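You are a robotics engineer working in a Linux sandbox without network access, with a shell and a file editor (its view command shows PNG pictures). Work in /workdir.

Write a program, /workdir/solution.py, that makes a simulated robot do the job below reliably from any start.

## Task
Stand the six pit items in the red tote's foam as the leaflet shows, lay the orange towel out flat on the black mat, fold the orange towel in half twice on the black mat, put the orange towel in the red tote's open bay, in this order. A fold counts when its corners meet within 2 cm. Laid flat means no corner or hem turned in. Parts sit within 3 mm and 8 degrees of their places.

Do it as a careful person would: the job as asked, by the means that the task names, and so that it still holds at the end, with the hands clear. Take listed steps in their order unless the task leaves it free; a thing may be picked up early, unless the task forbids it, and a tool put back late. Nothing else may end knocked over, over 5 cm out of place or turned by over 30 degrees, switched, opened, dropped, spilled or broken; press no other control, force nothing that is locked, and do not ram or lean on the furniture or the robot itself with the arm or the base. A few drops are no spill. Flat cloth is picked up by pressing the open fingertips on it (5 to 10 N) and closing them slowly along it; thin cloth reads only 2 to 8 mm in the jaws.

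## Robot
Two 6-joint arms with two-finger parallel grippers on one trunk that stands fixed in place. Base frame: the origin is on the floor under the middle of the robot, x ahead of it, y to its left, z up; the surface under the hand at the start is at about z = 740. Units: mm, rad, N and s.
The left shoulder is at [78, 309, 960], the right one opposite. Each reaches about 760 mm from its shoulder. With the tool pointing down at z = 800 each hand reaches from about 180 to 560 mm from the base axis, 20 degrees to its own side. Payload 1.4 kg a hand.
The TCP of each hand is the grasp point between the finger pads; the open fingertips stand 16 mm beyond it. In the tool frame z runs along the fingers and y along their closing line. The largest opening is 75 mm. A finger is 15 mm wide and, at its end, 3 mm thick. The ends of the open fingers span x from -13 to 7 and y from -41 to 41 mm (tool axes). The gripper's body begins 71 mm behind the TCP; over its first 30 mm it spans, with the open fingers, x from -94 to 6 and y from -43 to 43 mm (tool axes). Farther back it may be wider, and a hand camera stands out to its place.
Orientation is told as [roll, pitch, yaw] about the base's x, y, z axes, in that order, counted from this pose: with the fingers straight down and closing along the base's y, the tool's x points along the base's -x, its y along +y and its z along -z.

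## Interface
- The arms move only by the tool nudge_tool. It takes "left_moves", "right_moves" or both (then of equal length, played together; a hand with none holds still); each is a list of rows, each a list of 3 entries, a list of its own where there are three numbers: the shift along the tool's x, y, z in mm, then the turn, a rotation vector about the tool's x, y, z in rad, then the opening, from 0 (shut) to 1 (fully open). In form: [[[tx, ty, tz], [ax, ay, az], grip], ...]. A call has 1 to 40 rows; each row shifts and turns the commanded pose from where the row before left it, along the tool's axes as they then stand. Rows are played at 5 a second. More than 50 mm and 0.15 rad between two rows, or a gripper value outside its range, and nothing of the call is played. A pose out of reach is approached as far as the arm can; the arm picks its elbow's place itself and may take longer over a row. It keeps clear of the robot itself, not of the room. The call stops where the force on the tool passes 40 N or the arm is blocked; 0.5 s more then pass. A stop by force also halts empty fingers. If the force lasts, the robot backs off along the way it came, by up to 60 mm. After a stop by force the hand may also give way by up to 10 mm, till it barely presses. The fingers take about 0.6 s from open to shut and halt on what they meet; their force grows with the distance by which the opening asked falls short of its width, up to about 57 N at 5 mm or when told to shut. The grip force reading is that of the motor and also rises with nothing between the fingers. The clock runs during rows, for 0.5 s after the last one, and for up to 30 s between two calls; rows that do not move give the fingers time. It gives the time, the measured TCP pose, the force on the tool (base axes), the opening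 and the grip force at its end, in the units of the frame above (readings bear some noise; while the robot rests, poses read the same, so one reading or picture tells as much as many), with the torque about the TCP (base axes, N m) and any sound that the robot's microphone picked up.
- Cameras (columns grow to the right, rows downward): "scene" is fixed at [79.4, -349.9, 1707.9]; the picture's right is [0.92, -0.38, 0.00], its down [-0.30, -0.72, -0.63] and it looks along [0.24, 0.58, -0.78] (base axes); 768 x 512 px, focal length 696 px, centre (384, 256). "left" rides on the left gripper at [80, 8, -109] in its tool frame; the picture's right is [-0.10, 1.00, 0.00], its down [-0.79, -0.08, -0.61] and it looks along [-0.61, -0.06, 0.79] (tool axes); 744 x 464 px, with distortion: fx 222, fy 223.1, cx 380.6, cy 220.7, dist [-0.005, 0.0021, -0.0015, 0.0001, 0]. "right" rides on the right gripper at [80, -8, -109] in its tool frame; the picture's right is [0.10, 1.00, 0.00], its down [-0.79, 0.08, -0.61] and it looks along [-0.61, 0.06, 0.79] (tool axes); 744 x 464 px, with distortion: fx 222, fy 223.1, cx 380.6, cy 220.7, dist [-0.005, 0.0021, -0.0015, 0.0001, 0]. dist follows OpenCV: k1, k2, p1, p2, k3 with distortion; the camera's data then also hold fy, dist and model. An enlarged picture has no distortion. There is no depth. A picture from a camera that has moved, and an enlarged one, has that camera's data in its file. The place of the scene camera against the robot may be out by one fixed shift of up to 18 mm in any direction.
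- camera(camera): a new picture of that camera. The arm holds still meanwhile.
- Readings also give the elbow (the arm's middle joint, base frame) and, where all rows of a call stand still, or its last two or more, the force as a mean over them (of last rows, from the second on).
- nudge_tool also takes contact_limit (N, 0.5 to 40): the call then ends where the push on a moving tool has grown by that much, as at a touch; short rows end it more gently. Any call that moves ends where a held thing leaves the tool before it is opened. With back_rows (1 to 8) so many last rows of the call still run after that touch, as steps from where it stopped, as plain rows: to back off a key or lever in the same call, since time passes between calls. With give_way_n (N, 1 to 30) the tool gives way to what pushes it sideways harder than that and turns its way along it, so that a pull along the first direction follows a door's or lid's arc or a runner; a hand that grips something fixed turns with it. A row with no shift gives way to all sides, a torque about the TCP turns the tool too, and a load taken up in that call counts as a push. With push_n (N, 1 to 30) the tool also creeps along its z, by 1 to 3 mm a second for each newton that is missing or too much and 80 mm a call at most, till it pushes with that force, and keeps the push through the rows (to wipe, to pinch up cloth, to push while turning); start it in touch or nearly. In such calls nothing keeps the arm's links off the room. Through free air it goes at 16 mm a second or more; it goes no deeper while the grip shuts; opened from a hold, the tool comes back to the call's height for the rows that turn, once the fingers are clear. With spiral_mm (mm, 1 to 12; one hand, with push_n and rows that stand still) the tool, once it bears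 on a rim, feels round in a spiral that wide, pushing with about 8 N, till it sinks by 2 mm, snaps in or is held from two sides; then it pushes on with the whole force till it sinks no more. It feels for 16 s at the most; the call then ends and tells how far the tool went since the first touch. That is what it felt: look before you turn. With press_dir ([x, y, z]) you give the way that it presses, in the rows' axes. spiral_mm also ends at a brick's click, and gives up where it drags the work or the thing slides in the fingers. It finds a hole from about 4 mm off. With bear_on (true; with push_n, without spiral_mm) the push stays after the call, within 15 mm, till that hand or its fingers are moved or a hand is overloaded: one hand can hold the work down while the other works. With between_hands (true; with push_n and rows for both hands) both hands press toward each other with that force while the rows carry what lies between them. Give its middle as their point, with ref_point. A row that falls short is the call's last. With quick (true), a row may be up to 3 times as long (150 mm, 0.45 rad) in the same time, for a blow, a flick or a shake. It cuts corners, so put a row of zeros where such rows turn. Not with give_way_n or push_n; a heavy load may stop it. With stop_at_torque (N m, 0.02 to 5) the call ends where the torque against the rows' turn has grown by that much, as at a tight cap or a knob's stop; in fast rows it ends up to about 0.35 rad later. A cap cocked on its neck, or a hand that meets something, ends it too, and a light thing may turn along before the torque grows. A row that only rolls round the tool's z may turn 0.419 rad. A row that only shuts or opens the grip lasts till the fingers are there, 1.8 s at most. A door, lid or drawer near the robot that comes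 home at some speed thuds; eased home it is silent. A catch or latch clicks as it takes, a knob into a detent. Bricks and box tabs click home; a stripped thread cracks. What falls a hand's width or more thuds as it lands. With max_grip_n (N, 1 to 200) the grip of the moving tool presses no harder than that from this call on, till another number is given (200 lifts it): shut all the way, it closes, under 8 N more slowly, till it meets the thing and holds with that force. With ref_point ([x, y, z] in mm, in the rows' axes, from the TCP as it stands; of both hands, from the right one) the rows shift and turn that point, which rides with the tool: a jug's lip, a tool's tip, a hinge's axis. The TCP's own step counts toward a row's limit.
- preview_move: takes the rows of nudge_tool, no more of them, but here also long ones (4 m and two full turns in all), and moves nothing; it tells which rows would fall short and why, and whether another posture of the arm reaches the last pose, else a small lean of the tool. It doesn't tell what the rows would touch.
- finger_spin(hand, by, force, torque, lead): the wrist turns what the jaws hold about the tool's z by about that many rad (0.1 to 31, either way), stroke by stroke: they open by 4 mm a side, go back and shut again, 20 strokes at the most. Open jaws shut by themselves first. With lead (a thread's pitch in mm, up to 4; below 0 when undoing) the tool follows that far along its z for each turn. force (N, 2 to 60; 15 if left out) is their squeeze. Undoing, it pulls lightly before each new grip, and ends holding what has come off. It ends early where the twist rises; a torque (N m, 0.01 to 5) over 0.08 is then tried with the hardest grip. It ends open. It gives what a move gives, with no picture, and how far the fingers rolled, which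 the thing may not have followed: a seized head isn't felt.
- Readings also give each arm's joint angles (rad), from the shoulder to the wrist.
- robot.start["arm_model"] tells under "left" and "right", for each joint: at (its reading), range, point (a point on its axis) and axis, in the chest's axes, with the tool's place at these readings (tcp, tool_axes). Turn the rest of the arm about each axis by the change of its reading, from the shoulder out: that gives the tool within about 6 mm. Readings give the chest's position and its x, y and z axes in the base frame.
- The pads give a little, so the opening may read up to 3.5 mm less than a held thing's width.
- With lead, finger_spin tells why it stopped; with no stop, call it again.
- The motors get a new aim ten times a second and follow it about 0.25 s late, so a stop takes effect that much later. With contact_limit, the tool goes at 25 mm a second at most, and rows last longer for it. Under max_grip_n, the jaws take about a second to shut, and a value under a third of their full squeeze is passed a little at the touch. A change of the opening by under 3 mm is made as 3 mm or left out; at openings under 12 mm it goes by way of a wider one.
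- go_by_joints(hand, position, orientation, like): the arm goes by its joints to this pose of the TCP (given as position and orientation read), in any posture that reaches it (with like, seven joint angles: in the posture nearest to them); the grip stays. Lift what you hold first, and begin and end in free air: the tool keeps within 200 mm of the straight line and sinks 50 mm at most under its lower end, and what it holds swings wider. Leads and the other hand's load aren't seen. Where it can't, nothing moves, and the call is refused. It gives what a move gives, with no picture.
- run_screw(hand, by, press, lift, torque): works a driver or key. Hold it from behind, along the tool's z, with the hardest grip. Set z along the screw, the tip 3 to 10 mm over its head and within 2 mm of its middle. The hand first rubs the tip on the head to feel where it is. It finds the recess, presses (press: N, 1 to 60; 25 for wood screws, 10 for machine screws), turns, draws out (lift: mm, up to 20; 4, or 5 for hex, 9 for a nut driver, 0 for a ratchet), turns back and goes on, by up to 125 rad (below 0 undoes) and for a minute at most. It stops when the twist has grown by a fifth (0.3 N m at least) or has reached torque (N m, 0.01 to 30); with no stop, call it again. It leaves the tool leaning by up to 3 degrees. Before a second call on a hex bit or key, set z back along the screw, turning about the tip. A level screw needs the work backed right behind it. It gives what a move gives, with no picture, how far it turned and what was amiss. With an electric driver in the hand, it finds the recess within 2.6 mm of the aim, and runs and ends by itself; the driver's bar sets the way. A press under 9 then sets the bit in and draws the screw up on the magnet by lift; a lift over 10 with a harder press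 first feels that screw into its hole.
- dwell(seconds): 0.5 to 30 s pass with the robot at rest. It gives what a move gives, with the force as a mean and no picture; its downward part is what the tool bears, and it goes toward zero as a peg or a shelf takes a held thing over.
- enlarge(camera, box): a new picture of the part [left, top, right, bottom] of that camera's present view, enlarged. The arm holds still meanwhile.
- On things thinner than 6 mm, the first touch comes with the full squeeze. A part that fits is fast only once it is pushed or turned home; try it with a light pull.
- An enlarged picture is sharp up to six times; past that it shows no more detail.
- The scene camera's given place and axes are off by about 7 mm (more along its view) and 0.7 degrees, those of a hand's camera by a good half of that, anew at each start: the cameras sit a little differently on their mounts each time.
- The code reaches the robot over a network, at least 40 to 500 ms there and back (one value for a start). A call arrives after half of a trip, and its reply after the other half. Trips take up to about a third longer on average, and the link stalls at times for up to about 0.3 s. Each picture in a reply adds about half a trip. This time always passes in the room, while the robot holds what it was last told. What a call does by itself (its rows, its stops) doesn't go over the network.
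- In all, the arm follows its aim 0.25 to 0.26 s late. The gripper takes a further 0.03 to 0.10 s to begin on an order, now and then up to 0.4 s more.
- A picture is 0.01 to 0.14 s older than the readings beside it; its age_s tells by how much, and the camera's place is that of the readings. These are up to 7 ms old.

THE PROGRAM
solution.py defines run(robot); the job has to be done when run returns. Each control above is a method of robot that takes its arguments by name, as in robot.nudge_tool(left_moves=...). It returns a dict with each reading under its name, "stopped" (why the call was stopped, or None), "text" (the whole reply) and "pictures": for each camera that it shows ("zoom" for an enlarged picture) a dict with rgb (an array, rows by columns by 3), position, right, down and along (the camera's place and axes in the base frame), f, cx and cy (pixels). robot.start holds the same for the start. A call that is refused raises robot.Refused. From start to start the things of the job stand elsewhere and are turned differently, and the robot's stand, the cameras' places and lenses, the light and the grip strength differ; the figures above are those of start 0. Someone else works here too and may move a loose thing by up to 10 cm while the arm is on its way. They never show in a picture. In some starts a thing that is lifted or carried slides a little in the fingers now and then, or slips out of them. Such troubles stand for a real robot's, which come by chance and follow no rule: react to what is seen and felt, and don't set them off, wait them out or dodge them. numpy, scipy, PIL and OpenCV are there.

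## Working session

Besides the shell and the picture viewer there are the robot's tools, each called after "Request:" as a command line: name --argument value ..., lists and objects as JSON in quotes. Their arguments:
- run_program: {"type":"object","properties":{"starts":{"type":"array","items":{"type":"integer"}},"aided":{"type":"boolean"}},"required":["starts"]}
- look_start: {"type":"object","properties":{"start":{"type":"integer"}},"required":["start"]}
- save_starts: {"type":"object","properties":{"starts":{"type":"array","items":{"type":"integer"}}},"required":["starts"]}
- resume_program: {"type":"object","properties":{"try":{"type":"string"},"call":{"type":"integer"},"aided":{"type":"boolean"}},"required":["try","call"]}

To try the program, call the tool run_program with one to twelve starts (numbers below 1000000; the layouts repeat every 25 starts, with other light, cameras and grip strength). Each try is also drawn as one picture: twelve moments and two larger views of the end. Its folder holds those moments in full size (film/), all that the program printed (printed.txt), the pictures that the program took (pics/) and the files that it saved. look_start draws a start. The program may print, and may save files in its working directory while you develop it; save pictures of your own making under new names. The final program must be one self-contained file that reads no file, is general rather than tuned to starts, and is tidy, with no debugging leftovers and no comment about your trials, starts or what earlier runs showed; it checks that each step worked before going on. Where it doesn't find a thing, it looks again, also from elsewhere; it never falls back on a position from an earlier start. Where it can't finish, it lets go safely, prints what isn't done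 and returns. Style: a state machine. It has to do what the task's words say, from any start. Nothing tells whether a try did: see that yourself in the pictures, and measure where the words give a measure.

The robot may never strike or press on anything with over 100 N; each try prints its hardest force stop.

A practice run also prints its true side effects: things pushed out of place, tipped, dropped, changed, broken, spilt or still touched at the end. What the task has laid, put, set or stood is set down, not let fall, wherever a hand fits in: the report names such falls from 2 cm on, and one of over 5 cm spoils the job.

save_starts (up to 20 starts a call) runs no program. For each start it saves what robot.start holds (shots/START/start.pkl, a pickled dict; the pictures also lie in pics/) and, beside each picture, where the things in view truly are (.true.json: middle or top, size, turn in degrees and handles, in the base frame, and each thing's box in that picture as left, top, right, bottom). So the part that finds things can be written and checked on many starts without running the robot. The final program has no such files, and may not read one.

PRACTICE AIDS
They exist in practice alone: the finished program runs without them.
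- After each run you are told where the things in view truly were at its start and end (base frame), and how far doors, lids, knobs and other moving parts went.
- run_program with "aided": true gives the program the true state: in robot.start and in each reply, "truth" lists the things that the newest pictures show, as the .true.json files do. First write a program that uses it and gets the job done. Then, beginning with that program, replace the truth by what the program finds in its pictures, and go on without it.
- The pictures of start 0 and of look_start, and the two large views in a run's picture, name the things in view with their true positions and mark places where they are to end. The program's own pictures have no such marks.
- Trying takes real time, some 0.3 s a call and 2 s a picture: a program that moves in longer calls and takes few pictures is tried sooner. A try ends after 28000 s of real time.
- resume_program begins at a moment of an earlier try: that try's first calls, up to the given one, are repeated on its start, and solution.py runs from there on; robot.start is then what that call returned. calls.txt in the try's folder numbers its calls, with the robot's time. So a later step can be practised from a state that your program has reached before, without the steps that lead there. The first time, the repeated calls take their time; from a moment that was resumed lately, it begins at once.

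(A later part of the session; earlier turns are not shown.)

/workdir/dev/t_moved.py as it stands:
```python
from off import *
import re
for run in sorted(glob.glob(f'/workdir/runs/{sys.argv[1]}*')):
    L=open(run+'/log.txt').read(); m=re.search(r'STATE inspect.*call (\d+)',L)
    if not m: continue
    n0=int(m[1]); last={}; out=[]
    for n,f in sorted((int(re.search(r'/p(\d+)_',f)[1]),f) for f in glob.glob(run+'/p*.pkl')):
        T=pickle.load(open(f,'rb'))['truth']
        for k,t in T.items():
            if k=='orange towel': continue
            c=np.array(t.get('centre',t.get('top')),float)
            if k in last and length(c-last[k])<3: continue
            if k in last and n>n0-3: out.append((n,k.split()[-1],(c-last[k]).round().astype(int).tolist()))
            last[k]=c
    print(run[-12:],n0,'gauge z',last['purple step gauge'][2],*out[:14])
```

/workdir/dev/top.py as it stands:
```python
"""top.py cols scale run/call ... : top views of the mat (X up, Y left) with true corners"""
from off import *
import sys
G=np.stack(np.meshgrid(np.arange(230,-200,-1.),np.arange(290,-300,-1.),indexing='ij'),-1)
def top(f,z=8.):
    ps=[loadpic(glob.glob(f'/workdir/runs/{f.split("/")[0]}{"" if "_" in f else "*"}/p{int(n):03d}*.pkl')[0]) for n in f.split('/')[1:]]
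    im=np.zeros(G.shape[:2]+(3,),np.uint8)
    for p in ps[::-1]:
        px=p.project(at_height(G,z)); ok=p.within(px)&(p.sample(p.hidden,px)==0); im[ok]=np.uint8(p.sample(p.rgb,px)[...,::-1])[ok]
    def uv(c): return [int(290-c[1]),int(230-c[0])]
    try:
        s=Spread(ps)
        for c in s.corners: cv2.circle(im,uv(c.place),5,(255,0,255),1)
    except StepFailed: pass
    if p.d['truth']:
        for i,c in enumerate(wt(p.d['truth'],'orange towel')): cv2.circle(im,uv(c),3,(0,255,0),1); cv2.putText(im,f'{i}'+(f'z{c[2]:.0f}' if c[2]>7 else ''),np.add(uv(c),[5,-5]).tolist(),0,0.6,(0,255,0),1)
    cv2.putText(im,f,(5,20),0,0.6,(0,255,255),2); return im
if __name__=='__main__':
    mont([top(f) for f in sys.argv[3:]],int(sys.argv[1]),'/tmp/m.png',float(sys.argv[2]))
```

```bash
cd /workdir/dev; ./V 087_start138 087_start140 087_start145 2>&1 | cut -c1-200 | head -90; python3 t_moved.py 087 | cut -c1-200 | head -40; cat seq.py
```

```text
==== 087_start138
 0.22 [ 6 109] [231 187] (-12,-15 2.6) (47,231 1.0) trail 
 0.35 [ 56 -26] [173 383] (127,-211 1.5) (195,-104 2.8) trail 
 0.36 [ 40 -39] [176 350] (43,-138 11.1T) (-131,-23 1.3T) (16,72 0.0T) trail 
 0.55 [-48 -3] [461 224] (108,-191 10.9T) (-103,-169 0.0T) (-174,11 0.0T) take_pair  SPAN 310.66 draw_out 
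 0.81 [ 40 -54] [266 395] (-150,-192 0.0T) (212,80 1.9) take_pair Setback: the left arm fell short (out of reach). recover 
 0.38 [ 41 -10] [287 212] (152,-41 1.4) (158,-134 5.4T) take_pair  SPAN 321.79 draw_out 
 0.53 [43 64] [280 339] (58,-147 2.0T) (-167,77 1.3T) (-132,130 2.9) take_pair  SPAN 312.2 draw_out 
 0.63 [ 16 -12] [287 375] (182,129 1.8T) (205,-140 0.2T) trail 
 0.29 [-66 81] [227 179] (-160,-8 2.3) (4,-18 1.6) trail 
 0.34 [ 61 -68] [315 182] (-29,64 3.6T) (32,97 1.0) trail 
 0.44 [-48 -13] [456 182] (-141,-57 0.4T) (38,121 2.8) (35,-238 17.4T) take_pair Setback: the left hand does not get the towel's corner. recover 
 0.44 [-48 -13] [456 182] (-141,-57 0.3T) (36,-238 19.0T) take_pair Setback: the left hand does not get the towel's corner. recover 
 0.44 [-48 -13] [456 182] (-141,-57 0.3T) (38,122 2.9) (35,-238 18.7T) trail 
 0.47 [ 34 -34] [197 402] (-81,-56 0.0T) (-116,55 0.2T) (-90,114 4.1T) (-47,175 1.3) (152,-203 1.4) take_pair  SPAN 203.72 lay_out 
 0.97 [-22 -40] [404 280] (-155,-240 0.3T) (-158,161 0.8T) (122,155 0.0T) (110,-237 1.0T) take_hem lay_under find_mates bring_down check_folds 
 0.47 [-91 21] [402 139] (-147,223 2.6T) (-21,219 0.2)  GAP survey pairs [[2,18,9],[6,7,3]] at [-161 -179 3] take_end carry_over check_folds 
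 0.23 [-86 106] [190 153] (-158,201 4.1T) (-21,202 0.8) (-6,17 0.6)  GAP survey 12 [[5,7,2],[0,0,13],[-1,-4,23]] at [-159 202 3] Setback: the corners of the fold do not meet. recover 
 0.26 [-92 123] [211 149] (-166,18 0.8) (-163,225 0.0) (-17,227 1.2) take_pair  SPAN 168.57 draw_out 
 0.35 [30 98] [249 224] (43,-38 0.0T) (-37,248 1.7) trail 
 0.47 [-6 50] [474 192] (145,-48 0.0T) (61,-183 0.0T) trail 
 0.42 [ 9 22] [400 171] (-165,73 0.9T) (112,-159 8.4T) trail 
 0.45 [-14 -15] [443 157] (-117,180 2.3) (-77,198 2.6) (118,-207 0.6) trail 
 0.46 [-22 -31] [465 153] (134,-205 4.3T) (-144,168 1.3T) (-104,198 1.3) take_pair  SPAN 250.62 Not done: lay the towel flat; fold the towel; fold the towel again; put the towel in the bay. 
==== 087_start140
Setback: the towel clings to the fingers. recover Setback: the left hand does not hold the towel. recover Setback: the towel clings to the fingers. recover Setback: the right hand does not hold the to
 0.24 [-2 90] [205 193] (-37,-38 0.7) (-126,130 23.3T) (7,210 0.5) (62,195 11.9T) trail 
 0.41 [ 38 -39] [217 347] (-92,-180 0.0T) (-97,24 0.0T) (-19,53 1.2) trail 
 0.68 [ 9 -54] [271 393] (-107,-222 2.7) (133,128 0.8T) (127,33 2.0) take_pair  SPAN 409.74 draw_out 
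 0.64 [170 23] [459 264] (-27,-144 0.0T) (220,-230 0.8) take_pair  SPAN 379.19 draw_out 
 0.77 [ 33 -22] [406 248] (-137,-174 0.0T) (-16,204 0.0T) take_pair  SPAN 333.17 lay_out 
 0.95 [-9 -0] [399 284] (-147,-190 0.0T) (-154,193 0.9T) (112,201 0.2T) (126,-197 0.0T) take_pair  SPAN 332.95 lay_out 
 0.97 [-11 7] [398 283] (-147,-184 0.3T) (-155,199 1.3T) (113,208 0.5T) (127,-188 0.0T) take_hem lay_under Setback: the right hand does not hold the towel. recover 
 0.38 [-27 101] [250 271] (37,-55 0.0T) (-178,95 0.4T) (8,180 0.8T) (22,200 1.2) take_pair  SPAN 205.66 draw_out 
 0.66 [52 13] [270 370] (-130,-71 0.0T) take_pair  SPAN 306.63 draw_out 
 0.72 [ 93 -24] [344 302] (-95,-92 2.2) (55,194 0.0T) take_pair  SPAN 255.75 draw_out 
 0.60 [ 134 -119] [378 221] (82,-308 5.3T) (64,-256 1.9) (20,36 0.0T) take_pair  SPAN 423.22 draw_out 
 0.54 [99 1] [509 221] (116,-254 1.3T) (-14,98 0.0T) take_pair  SPAN 197.41 draw_out 
 0.66 [ 23 -133] [248 372] (-159,-260 0.0T) (-151,-66 2.1) take_pair  SPAN 428.13 draw_out 
 0.52 [25 48] [451 236] (-105,-23 0.3T) (134,264 0.7T) take_pair  SPAN 218.36 draw_out 
 0.76 [45 77] [278 361] (-149,-26 0.3T) (-61,230 0.0T) (231,195 2.5) take_pair  SPAN 312.81 draw_out 
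 0.65 [ 60 -20] [375 252] (-77,-140 0.3) (4,185 0.0T) (199,133 0.7) (223,114 1.9) take_pair  SPAN 262.36 Not done: lay the towel flat; fold the towel; fold the towel again; put the towel in the bay. 
==== 087_start145
 0.22 [-9 97] [220 194] (-99,61 2.9T) (-128,124 3.3T) (65,132 2.4) (-25,-33 0.9) trail 
 0.42 [ 49 -51] [175 372] (-135,17 0.0T) (-87,70 2.9) take_pair  SPAN 218.78 draw_out 
 0.42 [ 99 185] [244 295] (-22,46 0.1T) (-43,294 2.1) take_pair  SPAN 195.85 draw_out Setback: the left arm fell short (out of reach). recover 
 0.35 [31 26] [268 197] (-131,62 0.0T) (159,-17 2.2) take_pair  SPAN 280.27 draw_out 
 0.57 [ 55 138] [306 382] (233,248 0.3T) (137,-7 0.0T) take_pair  SPAN 321.94 draw_out 
 0.56 [24 91] [268 382] (-52,-46 0.3) (199,188 2.5) (225,-9 2.7) take_pair  SPAN 257.08 draw_out Setback: the left arm fell short (out of reach). recover 
 0.24 [41 17] [151 296] (64,68 1.9T) trail 
 0.27 [ 29 -85] [155 280] (-70,14 0.2T) (85,-36 9.5T) trail 
 0.41 [ 28 -50] [171 394] (-134,-12 0.0T) (-65,134 2.9) (147,-88 1.4) (140,-216 0.5T) trail 
 0.50 [ 6 -29] [421 204] (-70,-114 0.0T) (-139,66 2.7T) (-91,160 0.0T) (160,-196 1.0T) take_pair  SPAN 330.99 draw_out 
 0.96 [33 90] [296 404] (215,237 0.0T) take_pair  SPAN 239.14 draw_out 
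 0.97 [11 63] [402 282] (77,-170 0.0T) (-184,-76 0.0T) (-57,296 3.6T) (201,206 0.6T) take_pair  SPAN 205.62 lay_out 
 0.96 [ 2 -2] [400 281] (-129,-209 0.0T) (-149,188 3.5T) (132,204 0.3T) (139,-193 1.0T) take_hem lay_under find_mates bring_down check_folds 
 0.47 [-67 26] [400 142] (-138,225 2.9T) (-1,225 0.1) (11,-171 0.0)  GAP survey pairs [[3,13,4],[1,2,10]] at [-127 -176 10] take_end carry_over check_folds 
 0.25 [-64 113] [199 150] (-140,13 1.2) (-129,214 1.5T) (15,213 1.1) (-1,15 1.5)  GAP survey 21 [[0,3,8],[15,15,11],[9,5,23]] at [-139 203 3] Setback: the corners of the fold do not meet. recover 
 0.28 [-63 125] [212 157] (-139,19 0.1) (-128,232 2.3) (18,231 2.6) (4,17 1.1) trail 
 0.24 [ -54 -119] [211 143] (18,-30 0.2) (0,-226 2.2) trail 
 0.39 [ -6 -75] [144 360] (-180,-9 0.0) (-93,94 0.1T) (140,-184 0.4) take_pair  SPAN 369.29 draw_out 
 0.74 [ 7 15] [312 402] (188,-124 0.0T) trail 
 0.47 [-108 -5] [403 173] (-165,142 1.5T) (-136,198 0.7T) (-22,177 1.3) trail 
 0.42 [-113 -1] [400 138] (-158,-203 2.0T) (-167,191 1.2T) (-19,-185 1.2) trail 
 0.51 [-81 49] [337 224] (-39,243 2.3T) trail Not done: lay the towel flat; fold the towel; fold the towel again; put the towel in the bay. 
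087_start125 220 gauge z 770.0 (402, 'bottle', [-3, 0, 0]) (402, 'gauge', [-3, -1, 0]) (402, 'pot', [-3, 0, 0]) (418, 'bottle', [19, -87, 0]) (418, 'bottle', [32, -86, 0]) (418, 'tube', [47, -85, 0]) 
087_start126 208 gauge z 768.0 (361, 'bottle', [4, 8, 2]) (480, 'bottle', [-3, -8, -2])
087_start129 181 gauge z 768.0
087_start131 301 gauge z 769.0 (301, 'tin', [3, -7, 0])
087_start134 318 gauge z 769.0
087_start136 235 gauge z 768.0
087_start138 283 gauge z 768.0
087_start140 364 gauge z 768.0 (688, 'bottle', [-18, -7, 0]) (688, 'bottle', [-16, -6, 0]) (688, 'tube', [-15, -6, 0]) (688, 'tin', [-12, -5, 0]) (688, 'gauge', [-16, -4, 0]) (688, 'bay', [-15, -1, 0]
087_start142 243 gauge z 768.0 (361, 'bottle', [7, 3, 0]) (361, 'bottle', [6, 4, 0]) (361, 'tube', [6, 4, 0]) (361, 'tin', [4, 4, 0]) (361, 'gauge', [6, 3, 0]) (361, 'pot', [7, 3, 0]) (361, 'bay', [5,
087_start143 266 gauge z 768.0
087_start145 188 gauge z 768.0
"""seq.py cols scale run... : top view at every survey, with the pinches that followed"""
from top import *
import re
ims=[]
for run in sys.argv[3:]:
    run,_,sl=run.partition(':'); L=open(glob.glob(f'/workdir/runs/{run}/log.txt')[0]).read().split('\n'); cams=[]; mine=[]; on=False; y=0
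    for l in L:
        if l.startswith(('STATE inspect','STATE check_')): cams=[]; on=True
        m=re.match(r'\s*\[(\d+)\] camera camera=(left|right)',l)
        if m and on: cams.append(m[1])
        if l.startswith('  BOX') and cams: mine.append(top('/'.join([run]+cams))); on=False; y=45; cv2.putText(mine[-1],l.split()[1],(5,y),0,0.8,(255,255,255),2)
        m=re.match(r'\s*PINCH (\w+) \[\s*(\S+)\s+(\S+)\s*\] closing (\S+)',l)
        if m and mine:
            c=np.array([float(m[2]),float(m[3])]); d=26*bearing(np.radians(float(m[4])))
            cv2.line(mine[-1],*[[int(290-p[1]),int(230-p[0])] for p in (c-d,c+d)],(255,255,0) if m[1]=='left' else (0,0,255),3)
        if mine and not on and l.startswith(('STATE','  SPAN','Setb')): y+=24; cv2.putText(mine[-1],l.split()[1] if l[:4]!='Setb' else l[9:50],(5,y),0,0.7,(255,255,255),2)
    ims+=eval(f'mine[{sl.replace("-",":") or ":"}]')
mont(ims,int(sys.argv[1]),'/tmp/m.png',float(sys.argv[2]))
```

```bash
cd /workdir/dev; python3 seq.py 7 0.45 087_start125 087_start142:0-17
```

```text
(no output)
```

View /tmp/m.png

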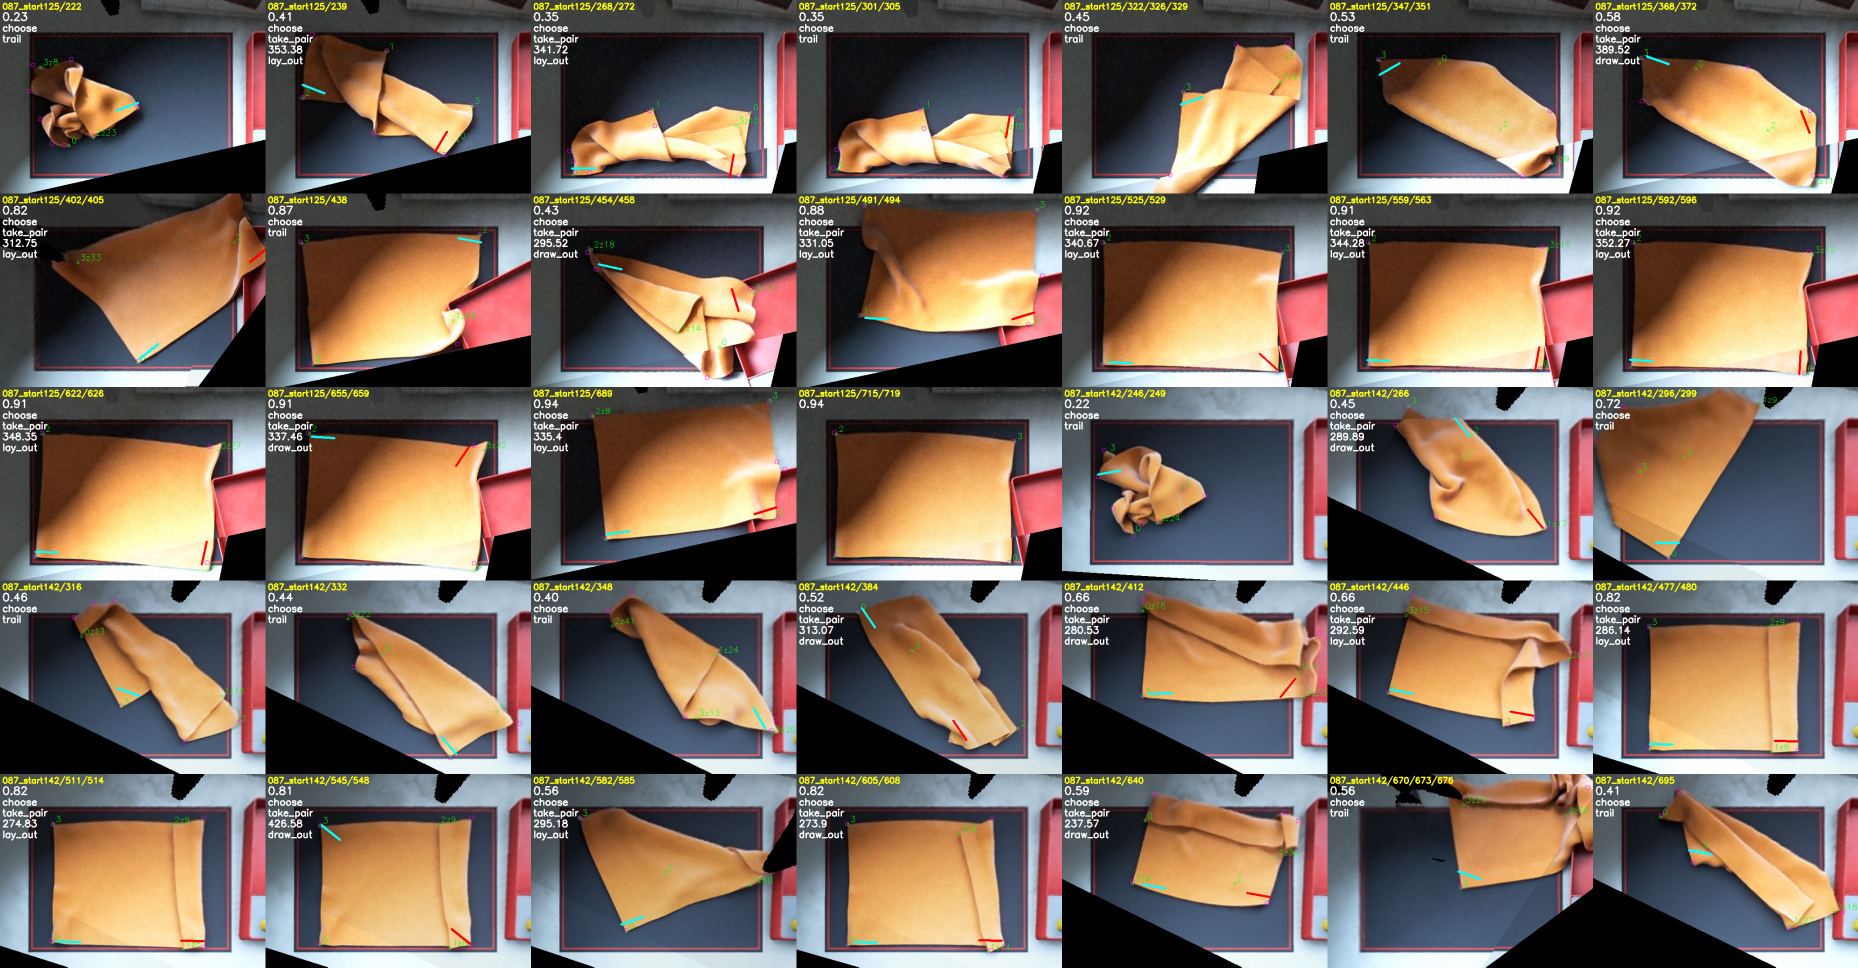

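```bash
cd /workdir/dev; python3 seq.py 7 0.45 087_start129 087_start140
```

```text
(no output)
```

View /tmp/m.png

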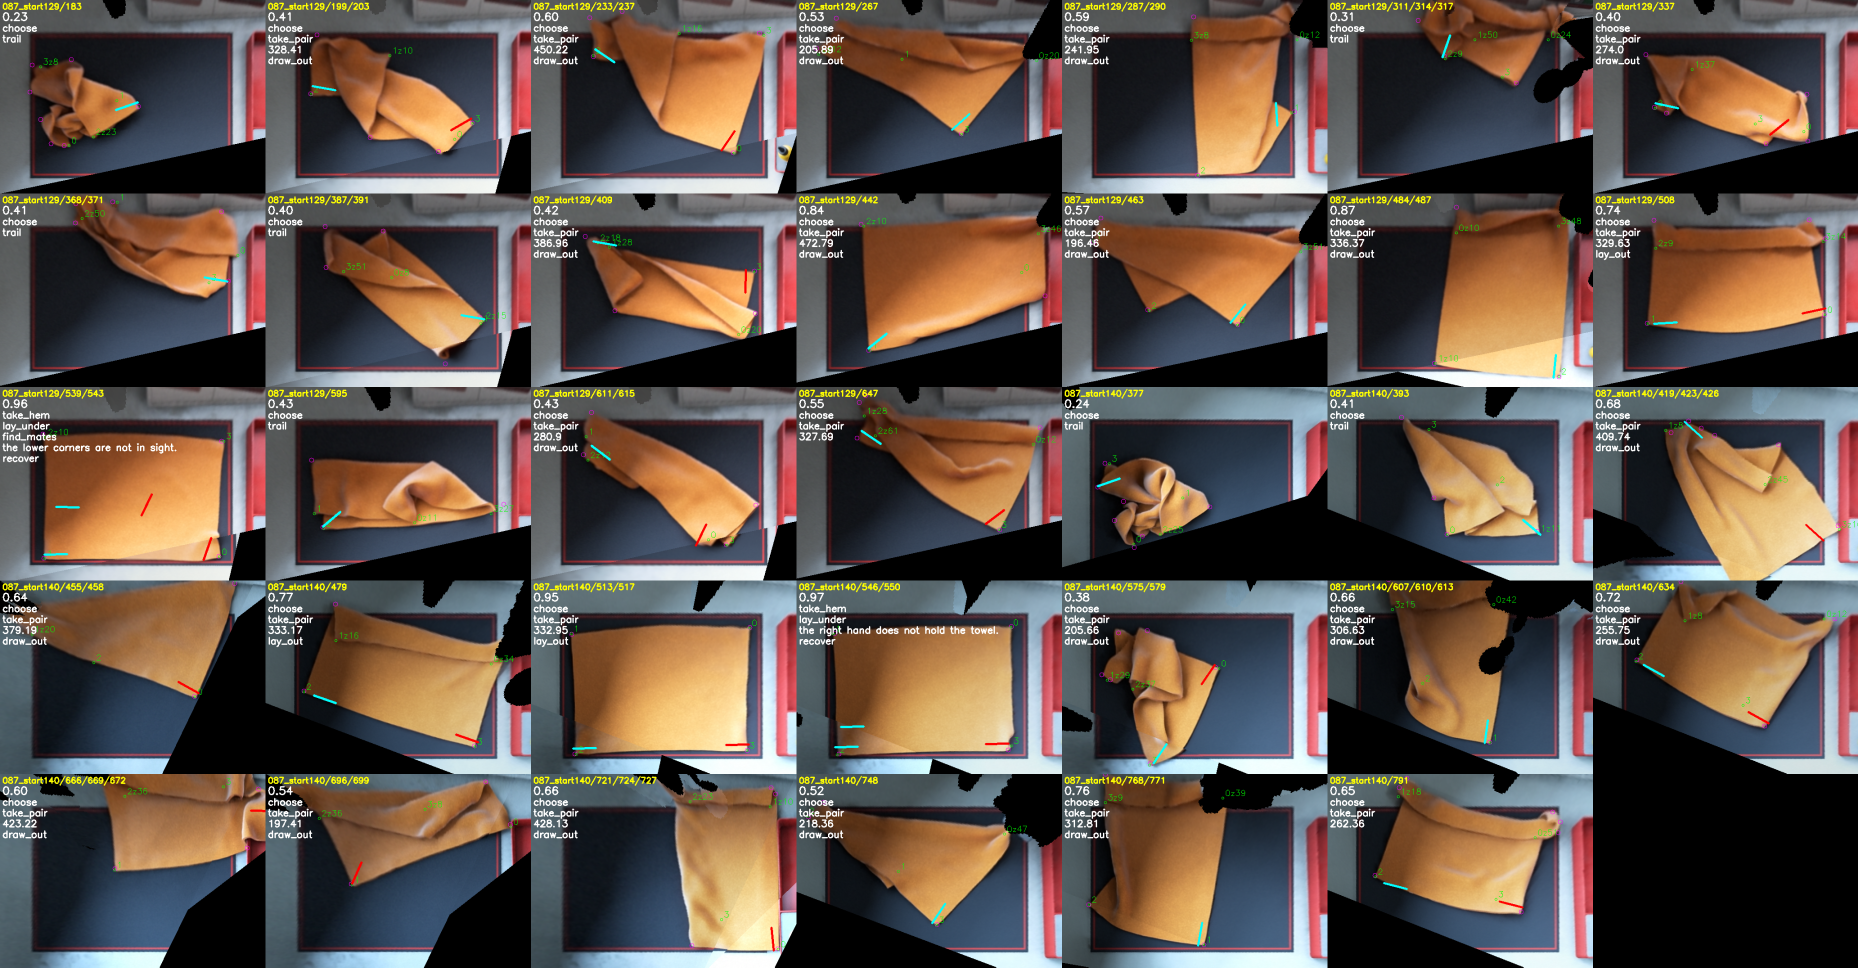

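```bash
cd /workdir/runs; sed -n '/STATE inspect/,$p' 087_start134/log.txt | grep -v "fix " | head -42 | cut -c1-210; echo; sed -n '/STATE inspect/,$p' 087_start136/log.txt | grep -v "fix " | sed -n '34,62p' | cut -c1-210
```

```text
STATE inspect   call 318 real 1026
  [319] nudge_tool rx9 p[209.9, -383.0, 998.9] F[1.8, 0.5, 0.9] w52.8 g0.0 quick=False t=463.3 real=3.7  
  [320] nudge_tool lx11 p[445.1, 72.7, 1044.5] F[-3.6, 2.2, -2.8] w0.0 g16.3 quick=False t=466.4 real=4.0  
  [321] camera camera=left t=None real=5.1  
  [322] enlarge camera=left box=[344, 48, 541, 171] t=None real=4.7  ['3.77 times; it has an f, cx and cy of its own']
  BOX 0.24 [ 21. 109.] [213. 192.] (-12,-19 8.2) (-72,81 8.9T) (-94,144 4.6T) (-28,203 5.2) (25,223 1.3) (86,216 9.5) (94,119 2.4)
TOWEL  [[-93, 137, 3], [7, 31, 3], [-74, 83, 23], [81, 200, 8]] 0.22
  NEAT 0 False cut [23, 19, 89, 24]
STATE choose   call 322 real 1045
  corner [-12. -19.] true-seen [19, 50, 3]
  UNSEEN corner [-106.  175.] true-seen [13, -38, 3] [32, -92, 23]
  UNSEEN corner [149.  42.] true-seen
  UNSEEN corner [ 74. 242.] true-seen [7, -42, 8]
STATE trail   call 322 real 1045
  [323] nudge_tool lx8 p[626.1, 172.7, 863.8] F[-3.8, 0.3, 0.4] w51.9 g0.1 quick=False t=470.2 real=7.4  
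  [324] camera camera=left t=None real=1.9  
  corner [-97. 137.] true-seen [4, 0, 3] [23, -54, 23]
  [325] nudge_tool lx2 p[638.2, 173.9, 815.7] F[-3.3, 1.9, 0.6] w51.9 g0.0  t=471.9 real=1.8  ['left hand out of reach, approached as far as the arm can: row 2 (row 2: the arm is stretched; short by 15.0 mm and
  [326] camera camera=left t=None real=2.0  
  [327] nudge_tool lx5 p[644.3, 176.5, 790.4] F[-1.9, 0.1, 1.4] w51.9 g0.1  t=473.8 real=5.7  
  [328] nudge_tool lx2 p[644.2, 174.9, 784.6] F[0.4, 0.2, 0.4] w52.1 g0.0  t=474.9 real=4.3  
  [329] nudge_tool lx2 p[644.2, 175.4, 784.4] F[-0.1, -1.1, 1.0] w52.1 g0.0  t=475.7 real=3.6  ['left hand out of reach, approached as far as the arm can: row 1 (row 1: the arm is stretched; short by 4.0 mm and
  [330] nudge_tool lx28 p[638.3, 171.5, 781.2] F[0.2, 0.3, -1.9] w8.2 g34.4 max_grip_n=200 t=481.9 real=35.4  
  PINCH left [-51. 171.] closing 120.0 lean 24.0 width 8.2 tips [-50. 164.  23.] true [-56, -22, 48] [-40, -89, 16]
  [331] go_by_joints hand=left position=[627.3612639830834, 173.82547966557559, 800.0593163420167] like=[0.202, 1.2432, 0.0, 0.6, 0.8728, 1.499, -0.049] orientation=[-0.04953303994953173, -0.4285641765907857, -
  [332] nudge_tool lx21 p[330.4, -87.7, 1220.0] F[1.2, -0.1, 0.4] w7.8 g33.0 quick=False t=490.0 real=21.7  
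  [333] dwell seconds=1.0 t=491.6 real=3.4  
  [334] nudge_tool lx5 p[511.1, 123.2, 968.5] F[-4.2, 2.1, -2.1] w7.8 g32.4 quick=True t=493.5 real=4.1  
  [335] nudge_tool lx12 p[609.2, 232.4, 797.0] F[-5.7, 0.5, 1.3] w7.8 g33.0 quick=False t=496.7 real=7.8  
  LAY l [ -74. -240.  470.] [-119.  188.   25.] at [-115.  187.   39.]
  [336] nudge_tool lx8 p[600.9, 211.4, 809.8] F[1.6, 0.3, -2.6] w48.3 g0.1  t=498.9 real=5.9  
  [337] nudge_tool lx3 p[600.7, 211.4, 884.1] F[-2.3, -0.1, -0.6] w48.3 g0.2 quick=False t=500.2 real=1.4  
STATE inspect   call 337 real 1162
  [338] nudge_tool lx7 p[444.8, 75.3, 1039.1] F[-1.8, 0.3, -2.4] w0.0 g40.2 quick=False t=502.7 real=1.5  
  [339] camera camera=left t=None real=1.7  
Setback: the towel is not in sight.
STATE recover   call 339 real 1167
  [340] nudge_tool lx3 p[444.6, 75.3, 1039.5] F[-0.4, 0.4, -0.9] w50.0 g0.0  t=505.0 real=1.0  
  [341] nudge_tool lx11 p[209.5, 382.8, 1000.1] F[0.9, -0.5, 1.4] w50.0 g0.1 quick=False t=507.9 real=1.3  
STATE inspect   call 341 real 1169
  [342] nudge_tool rx10 p[267.8, -216.4, 1050.4] F[-1.8, -2.7, -3.7] w0.0 g14.5 quick=False t=510.8 real=1.3  
  [343] camera camera=right t=None real=1.5  

  [255] enlarge camera=left box=[279, 0, 568, 180] t=None real=2.5  ['2.57 times; it has an f, cx and cy of its own']
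  [256] nudge_tool lx4 p[269.9, 388.6, 992.4] F[1.0, -0.7, 1.1] w0.0 g39.7 quick=False t=401.5 real=2.6  
  [257] camera camera=left t=None real=2.1  
  [258] enlarge camera=left box=[259, 69, 554, 252] t=None real=2.1  ['2.52 times; it has an f, cx and cy of its own']
  BOX 0.43 [-55.  65.] [366. 219.] (-96,-117 3.1) (-133,-87 1.6T) (-181,34 10.7) (-79,230 0.0T) (60,64 0.0T) (15,-88 0.0T)
TOWEL  [[-133, -88, 3], [59, 62, 6], [-79, 230, 3], [14, -87, 3]] 0.43
  NEAT 0 False cut [69, 51, 45, 56]
STATE choose   call 258 real 1126
  UNSEEN corner [-213.  -78.] true-seen [80, -10, 3]
  UNSEEN corner [-106.  272.] true-seen [27, -42, 3]
  UNSEEN corner [  -4. -142.] true-seen [18, 55, 3]
  UNSEEN corner [103. 208.] true-seen
STATE trail   call 258 real 1126
  [259] nudge_tool lx7 p[426.7, 479.7, 852.0] F[-1.0, -1.4, 0.4] w51.7 g0.2 quick=False t=405.6 real=3.2  
  [260] camera camera=left t=None real=2.5  
  corner [59. 63.] true-seen [0, -1, 6]
  [261] nudge_tool lx3 p[432.8, 483.0, 806.8] F[-0.2, 0.2, 0.6] w51.7 g0.1  t=407.6 real=1.5  
  [262] camera camera=left t=None real=1.5  
  [263] nudge_tool lx4 p[432.3, 484.0, 784.2] F[-1.3, -1.3, 0.8] w51.7 g0.0  t=409.4 real=1.1  
  [264] nudge_tool lx2 p[432.0, 485.0, 782.3] F[-2.5, -2.2, -0.2] w51.7 g0.1  t=410.8 real=1.0  
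  [265] nudge_tool lx27 p[424.8, 485.8, 783.9] F[-4.0, -2.4, -1.5] w4.1 g56.6 max_grip_n=200 t=419.1 real=15.7  
  PINCH left [41. 82.] closing 120.0 lean -0.0 width 4.1 tips [34. 83. 24.] true [-6, 2, 22]
  [266] nudge_tool lx20 p[243.4, 197.3, 1205.6] F[2.0, 2.3, 1.2] w3.6 g57.1 quick=False t=426.3 real=12.1  
  [267] dwell seconds=1.0 t=428.0 real=2.1  
  [268] nudge_tool lx6 p[339.3, 433.9, 959.1] F[1.7, 0.4, 1.6] w3.6 g57.1 quick=True t=430.1 real=3.6  
  [269] nudge_tool lx12 p[387.1, 568.6, 790.3] F[-1.4, -1.1, 0.3] w3.6 g57.5 quick=False t=433.3 real=11.3  
  LAY l [-139. -237.  470.] [ -6. 172.  25.] at [ -6. 169.  31.]
  [270] nudge_tool lx8 p[399.8, 549.2, 806.0] F[-0.1, 0.1, -1.7] w47.7 g0.1  t=440.6 real=24.4  
  [271] nudge_tool lx3 p[402.6, 550.5, 878.1] F[-2.7, -1.4, -1.6] w47.7 g0.1 quick=False t=441.9 real=0.8  
```

```bash
cd /workdir/runs; grep -n "Setback" 087_start128/log.txt | head -2; awk '/STATE release pink/{c=1} c' 087_start128/log.txt | grep -v "fix \|nudge" | head -8 | cut -c1-230; echo ...; grep -n "STATE finish" 087_start128/log.txt | head; awk '/STATE finish/{c=1} c' 087_start128/log.txt | grep -v "fix \|nudge" | awk '!/check_seat/{n=0} /check_seat/{n++} n<3' | head -50 | cut -c1-230
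```

```text
669:Setback: the pink grease pot is not where it was seen.
704:Setback: the pink grease pot is not where it was seen.
STATE release pink grease pot (array([ -88., -451.,   33.]), -65.0, 2) call 37 real 118
  [40] camera camera=right t=None real=2.6  
  [41] enlarge camera=right box=[292, 120, 459, 224] t=None real=2.2  ['4.45 times; it has an f, cx and cy of its own']
     check_seat pink grease pot 54 0.9 [ 0.47 -0.93 -0.15] [-0.61  0.22  0.51] mid [ -89.18 -451.65   30.01] tilt 1.05 (array([ -89., -451.,   29.]), -63.0, 0)
STATE choose pink grease pot (array([ -89., -451.,   29.]), -63.0, 0) call 41 real 129
PLAN purple step gauge right lean -0.01 -0.0 w 14 True [-101.76 -164.7     0.05] [0. 0. 1.] -> [ -88.55 -356.87   12.  ] [0. 0. 1.] 0.14
STATE hover purple step gauge (array([-101., -165.,   14.]), 116.0, 0) call 41 real 129
  [43] camera camera=right t=None real=3.0  
...
517:STATE finish clear wheel tube (array([-129., -403.,   36.]), -105.0, 0) call 259 real 756
853:STATE finish pink grease pot (array([ -87., -450.,   29.]), -48.0, 0) call 365 real 1180
1216:STATE finish pink grease pot (array([ -88., -450.,   29.]), -45.0, 0) call 484 real 1578
1373:STATE finish pink grease pot (array([ -88., -450.,   29.]), -45.0, 0) call 515 real 1644
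STATE finish clear wheel tube (array([-129., -403.,   36.]), -105.0, 0) call 259 real 756
  [262] camera camera=right t=None real=2.4  
  [263] enlarge camera=right box=[353, 78, 488, 162] t=None real=3.1  ['5.51 times; it has an f, cx and cy of its own']
     check_seat blue cleaner bottle 53 0.77 [-0.39 -0.41 -0.15] [-0.28 -0.75  0.54] mid [-129.68 -350.26   48.54] tilt 0.56 (array([-130., -349.,   48.]), 166.0, 0)
     check_seat blue cleaner bottle 27 0.39 [-14.57   2.17  -0.13] [1.3  4.93 0.85] mid [-128.07 -350.52   49.95] tilt 2.23 (array([-130., -349.,   48.]), 166.0, 0)
  [264] enlarge camera=right box=[287, 48, 443, 145] t=None real=4.6  ['4.77 times; it has an f, cx and cy of its own']
     check_seat clear wheel tube 50 1.0 [ 0.54 -0.31 -0.06] [-0.24 -0.44  1.05] mid [-129.32 -403.95   37.05] tilt 0.62 (array([-129., -403.,   36.]), -105.0, 0)
  [265] enlarge camera=right box=[195, 7, 390, 128] t=None real=5.2  ['3.81 times; it has an f, cx and cy of its own']
     check_seat green battery tin 84 0.82 [ 0.09 -0.05 -0.07] [-0.15  1.6   1.89] mid [-128.85 -467.9    30.89] tilt 0.11 (array([-129., -468.,   29.]), -90.0, 0)
     check_seat green battery tin 59 0.52 [-16.83 -13.12  -0.62] [-1.88 -3.32  2.25] mid [-130.57 -474.05   37.57] tilt 13.22 (array([-129., -468.,   29.]), -90.0, 0)
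  [266] enlarge camera=right box=[236, 84, 371, 169] t=None real=6.2  ['5.46 times; it has an f, cx and cy of its own']
     check_seat pink grease pot 62 0.93 [0.86 0.24 0.01] [-0.1   0.    1.36] mid [ -86.91 -451.25   30.86] tilt 0.9 (array([ -87., -450.,   29.]), -48.0, 0)
  [267] enlarge camera=right box=[323, 115, 466, 205] t=None real=5.0  ['5.16 times; it has an f, cx and cy of its own']
     check_seat purple step gauge 74 0.99 [ 0.13 -0.65 -0.19] [-0.76 -0.73 -0.91] mid [ -88.12 -356.99   25.59] tilt 0.66 (array([ -88., -356.,   26.]), -90.0, 0)
  [268] enlarge camera=right box=[402, 99, 537, 183] t=None real=4.4  ['5.50 times; it has an f, cx and cy of its own']
     check_seat yellow oil bottle 67 0.78 [-0.36 -0.1  -0.01] [-0.32 -0.8   0.07] mid [-130.01 -300.3    51.07] tilt 0.37 (array([-130., -299.,   51.]), -40.0, 0)
     check_seat yellow oil bottle 54 0.63 [-13.86  -0.03   0.6 ] [-0.06  4.81  0.42] mid [-129.71 -301.37   53.04] tilt 0.48 (array([-130., -299.,   51.]), -40.0, 0)
STATE choose clear wheel tube (array([-129., -403.,   36.]), -105.0, 0) call 268 real 799
STATE search pink grease pot (array([ -87., -450.,   29.]), -48.0, 0) call 268 real 799
  [270] camera camera=right t=None real=10.0  
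  [271] enlarge camera=right box=[299, 84, 443, 174] t=None real=4.3  ['5.16 times; it has an f, cx and cy of its own']
     check_seat pink grease pot 43 1.0 [0.3  0.15 0.04] [ 0.11 -0.26  1.45] mid [ -86.87 -451.56   30.95] tilt 0.33 (array([ -87., -450.,   29.]), -48.0, 0)
  [273] camera camera=right t=None real=4.0  
  [274] enlarge camera=right box=[145, 0, 596, 281] t=None real=3.9  ['1.64 times; it has an f, cx and cy of its own']
     find pink grease pot 0.0 (array([ -87., -450.,   29.]), -48.0, 0)
  [276] camera camera=right t=None real=3.3  
  [277] enlarge camera=right box=[144, 0, 595, 281] t=None real=4.8  ['1.64 times; it has an f, cx and cy of its own']
     find pink grease pot 0.0 (array([ -87., -450.,   29.]), -48.0, 0)
  [279] camera camera=right t=None real=3.9  
  [280] enlarge camera=right box=[170, 0, 570, 249] t=None real=4.7  ['1.85 times; it has an f, cx and cy of its own']
     find pink grease pot 0.0 (array([ -87., -450.,   29.]), -48.0, 0)
  [282] camera camera=right t=None real=4.4  
  [283] enlarge camera=right box=[164, 0, 580, 259] t=None real=5.9  ['1.78 times; it has an f, cx and cy of its own']
     find pink grease pot 0.0 (array([ -87., -450.,   29.]), -48.0, 0)
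  [285] camera camera=left t=None real=15.1  
  [286] enlarge camera=left box=[155, 0, 599, 276] t=None real=4.7  ['1.67 times; it has an f, cx and cy of its own']
     find pink grease pot 0.0 (array([ -87., -450.,   29.]), -48.0, 0)
  [289] camera camera=left t=None real=7.3  
  [290] enlarge camera=left box=[166, 0, 601, 271] t=None real=3.2  ['1.70 times; it has an f, cx and cy of its own']
     find pink grease pot 0.41 [ -83.42 -425.22   38.15] [-1.  0.  0.] (array([ -87., -450.,   29.]), -48.0, 0)
  [291] enlarge camera=left box=[126, 198, 261, 282] t=None real=4.3  ['5.48 times; it has an f, cx and cy of its own']
     find pink grease pot 0.41 [ -83.51 -426.17   38.15] [-1.  0.  0.] (array([ -87., -450.,   29.]), -48.0, 0)
STATE choose pink grease pot (array([ -87., -450.,   29.]), -48.0, 0) call 291 real 924
PLAN pink grease pot right lean 0.01 -0.0 w 28 False [-101.01 -426.29   38.15] [-1.  0.  0.] -> [ -96.25 -215.16   14.  ] [-1.  0.  0.] 13.84
STATE hover pink grease pot (array([ -87., -450.,   29.]), -48.0, 0) call 291 real 938
  [293] camera camera=right t=None real=6.1  
  [294] enlarge camera=right box=[292, 97, 471, 208] t=None real=6.8  ['4.15 times; it has an f, cx and cy of its own']
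     find pink grease pot 0.0 (array([ -87., -450.,   29.]), -48.0, 0)
Setback: the pink grease pot is not where it was seen.
STATE recover pink grease pot (array([ -87., -450.,   29.]), -48.0, 0) call 294 real 972
```

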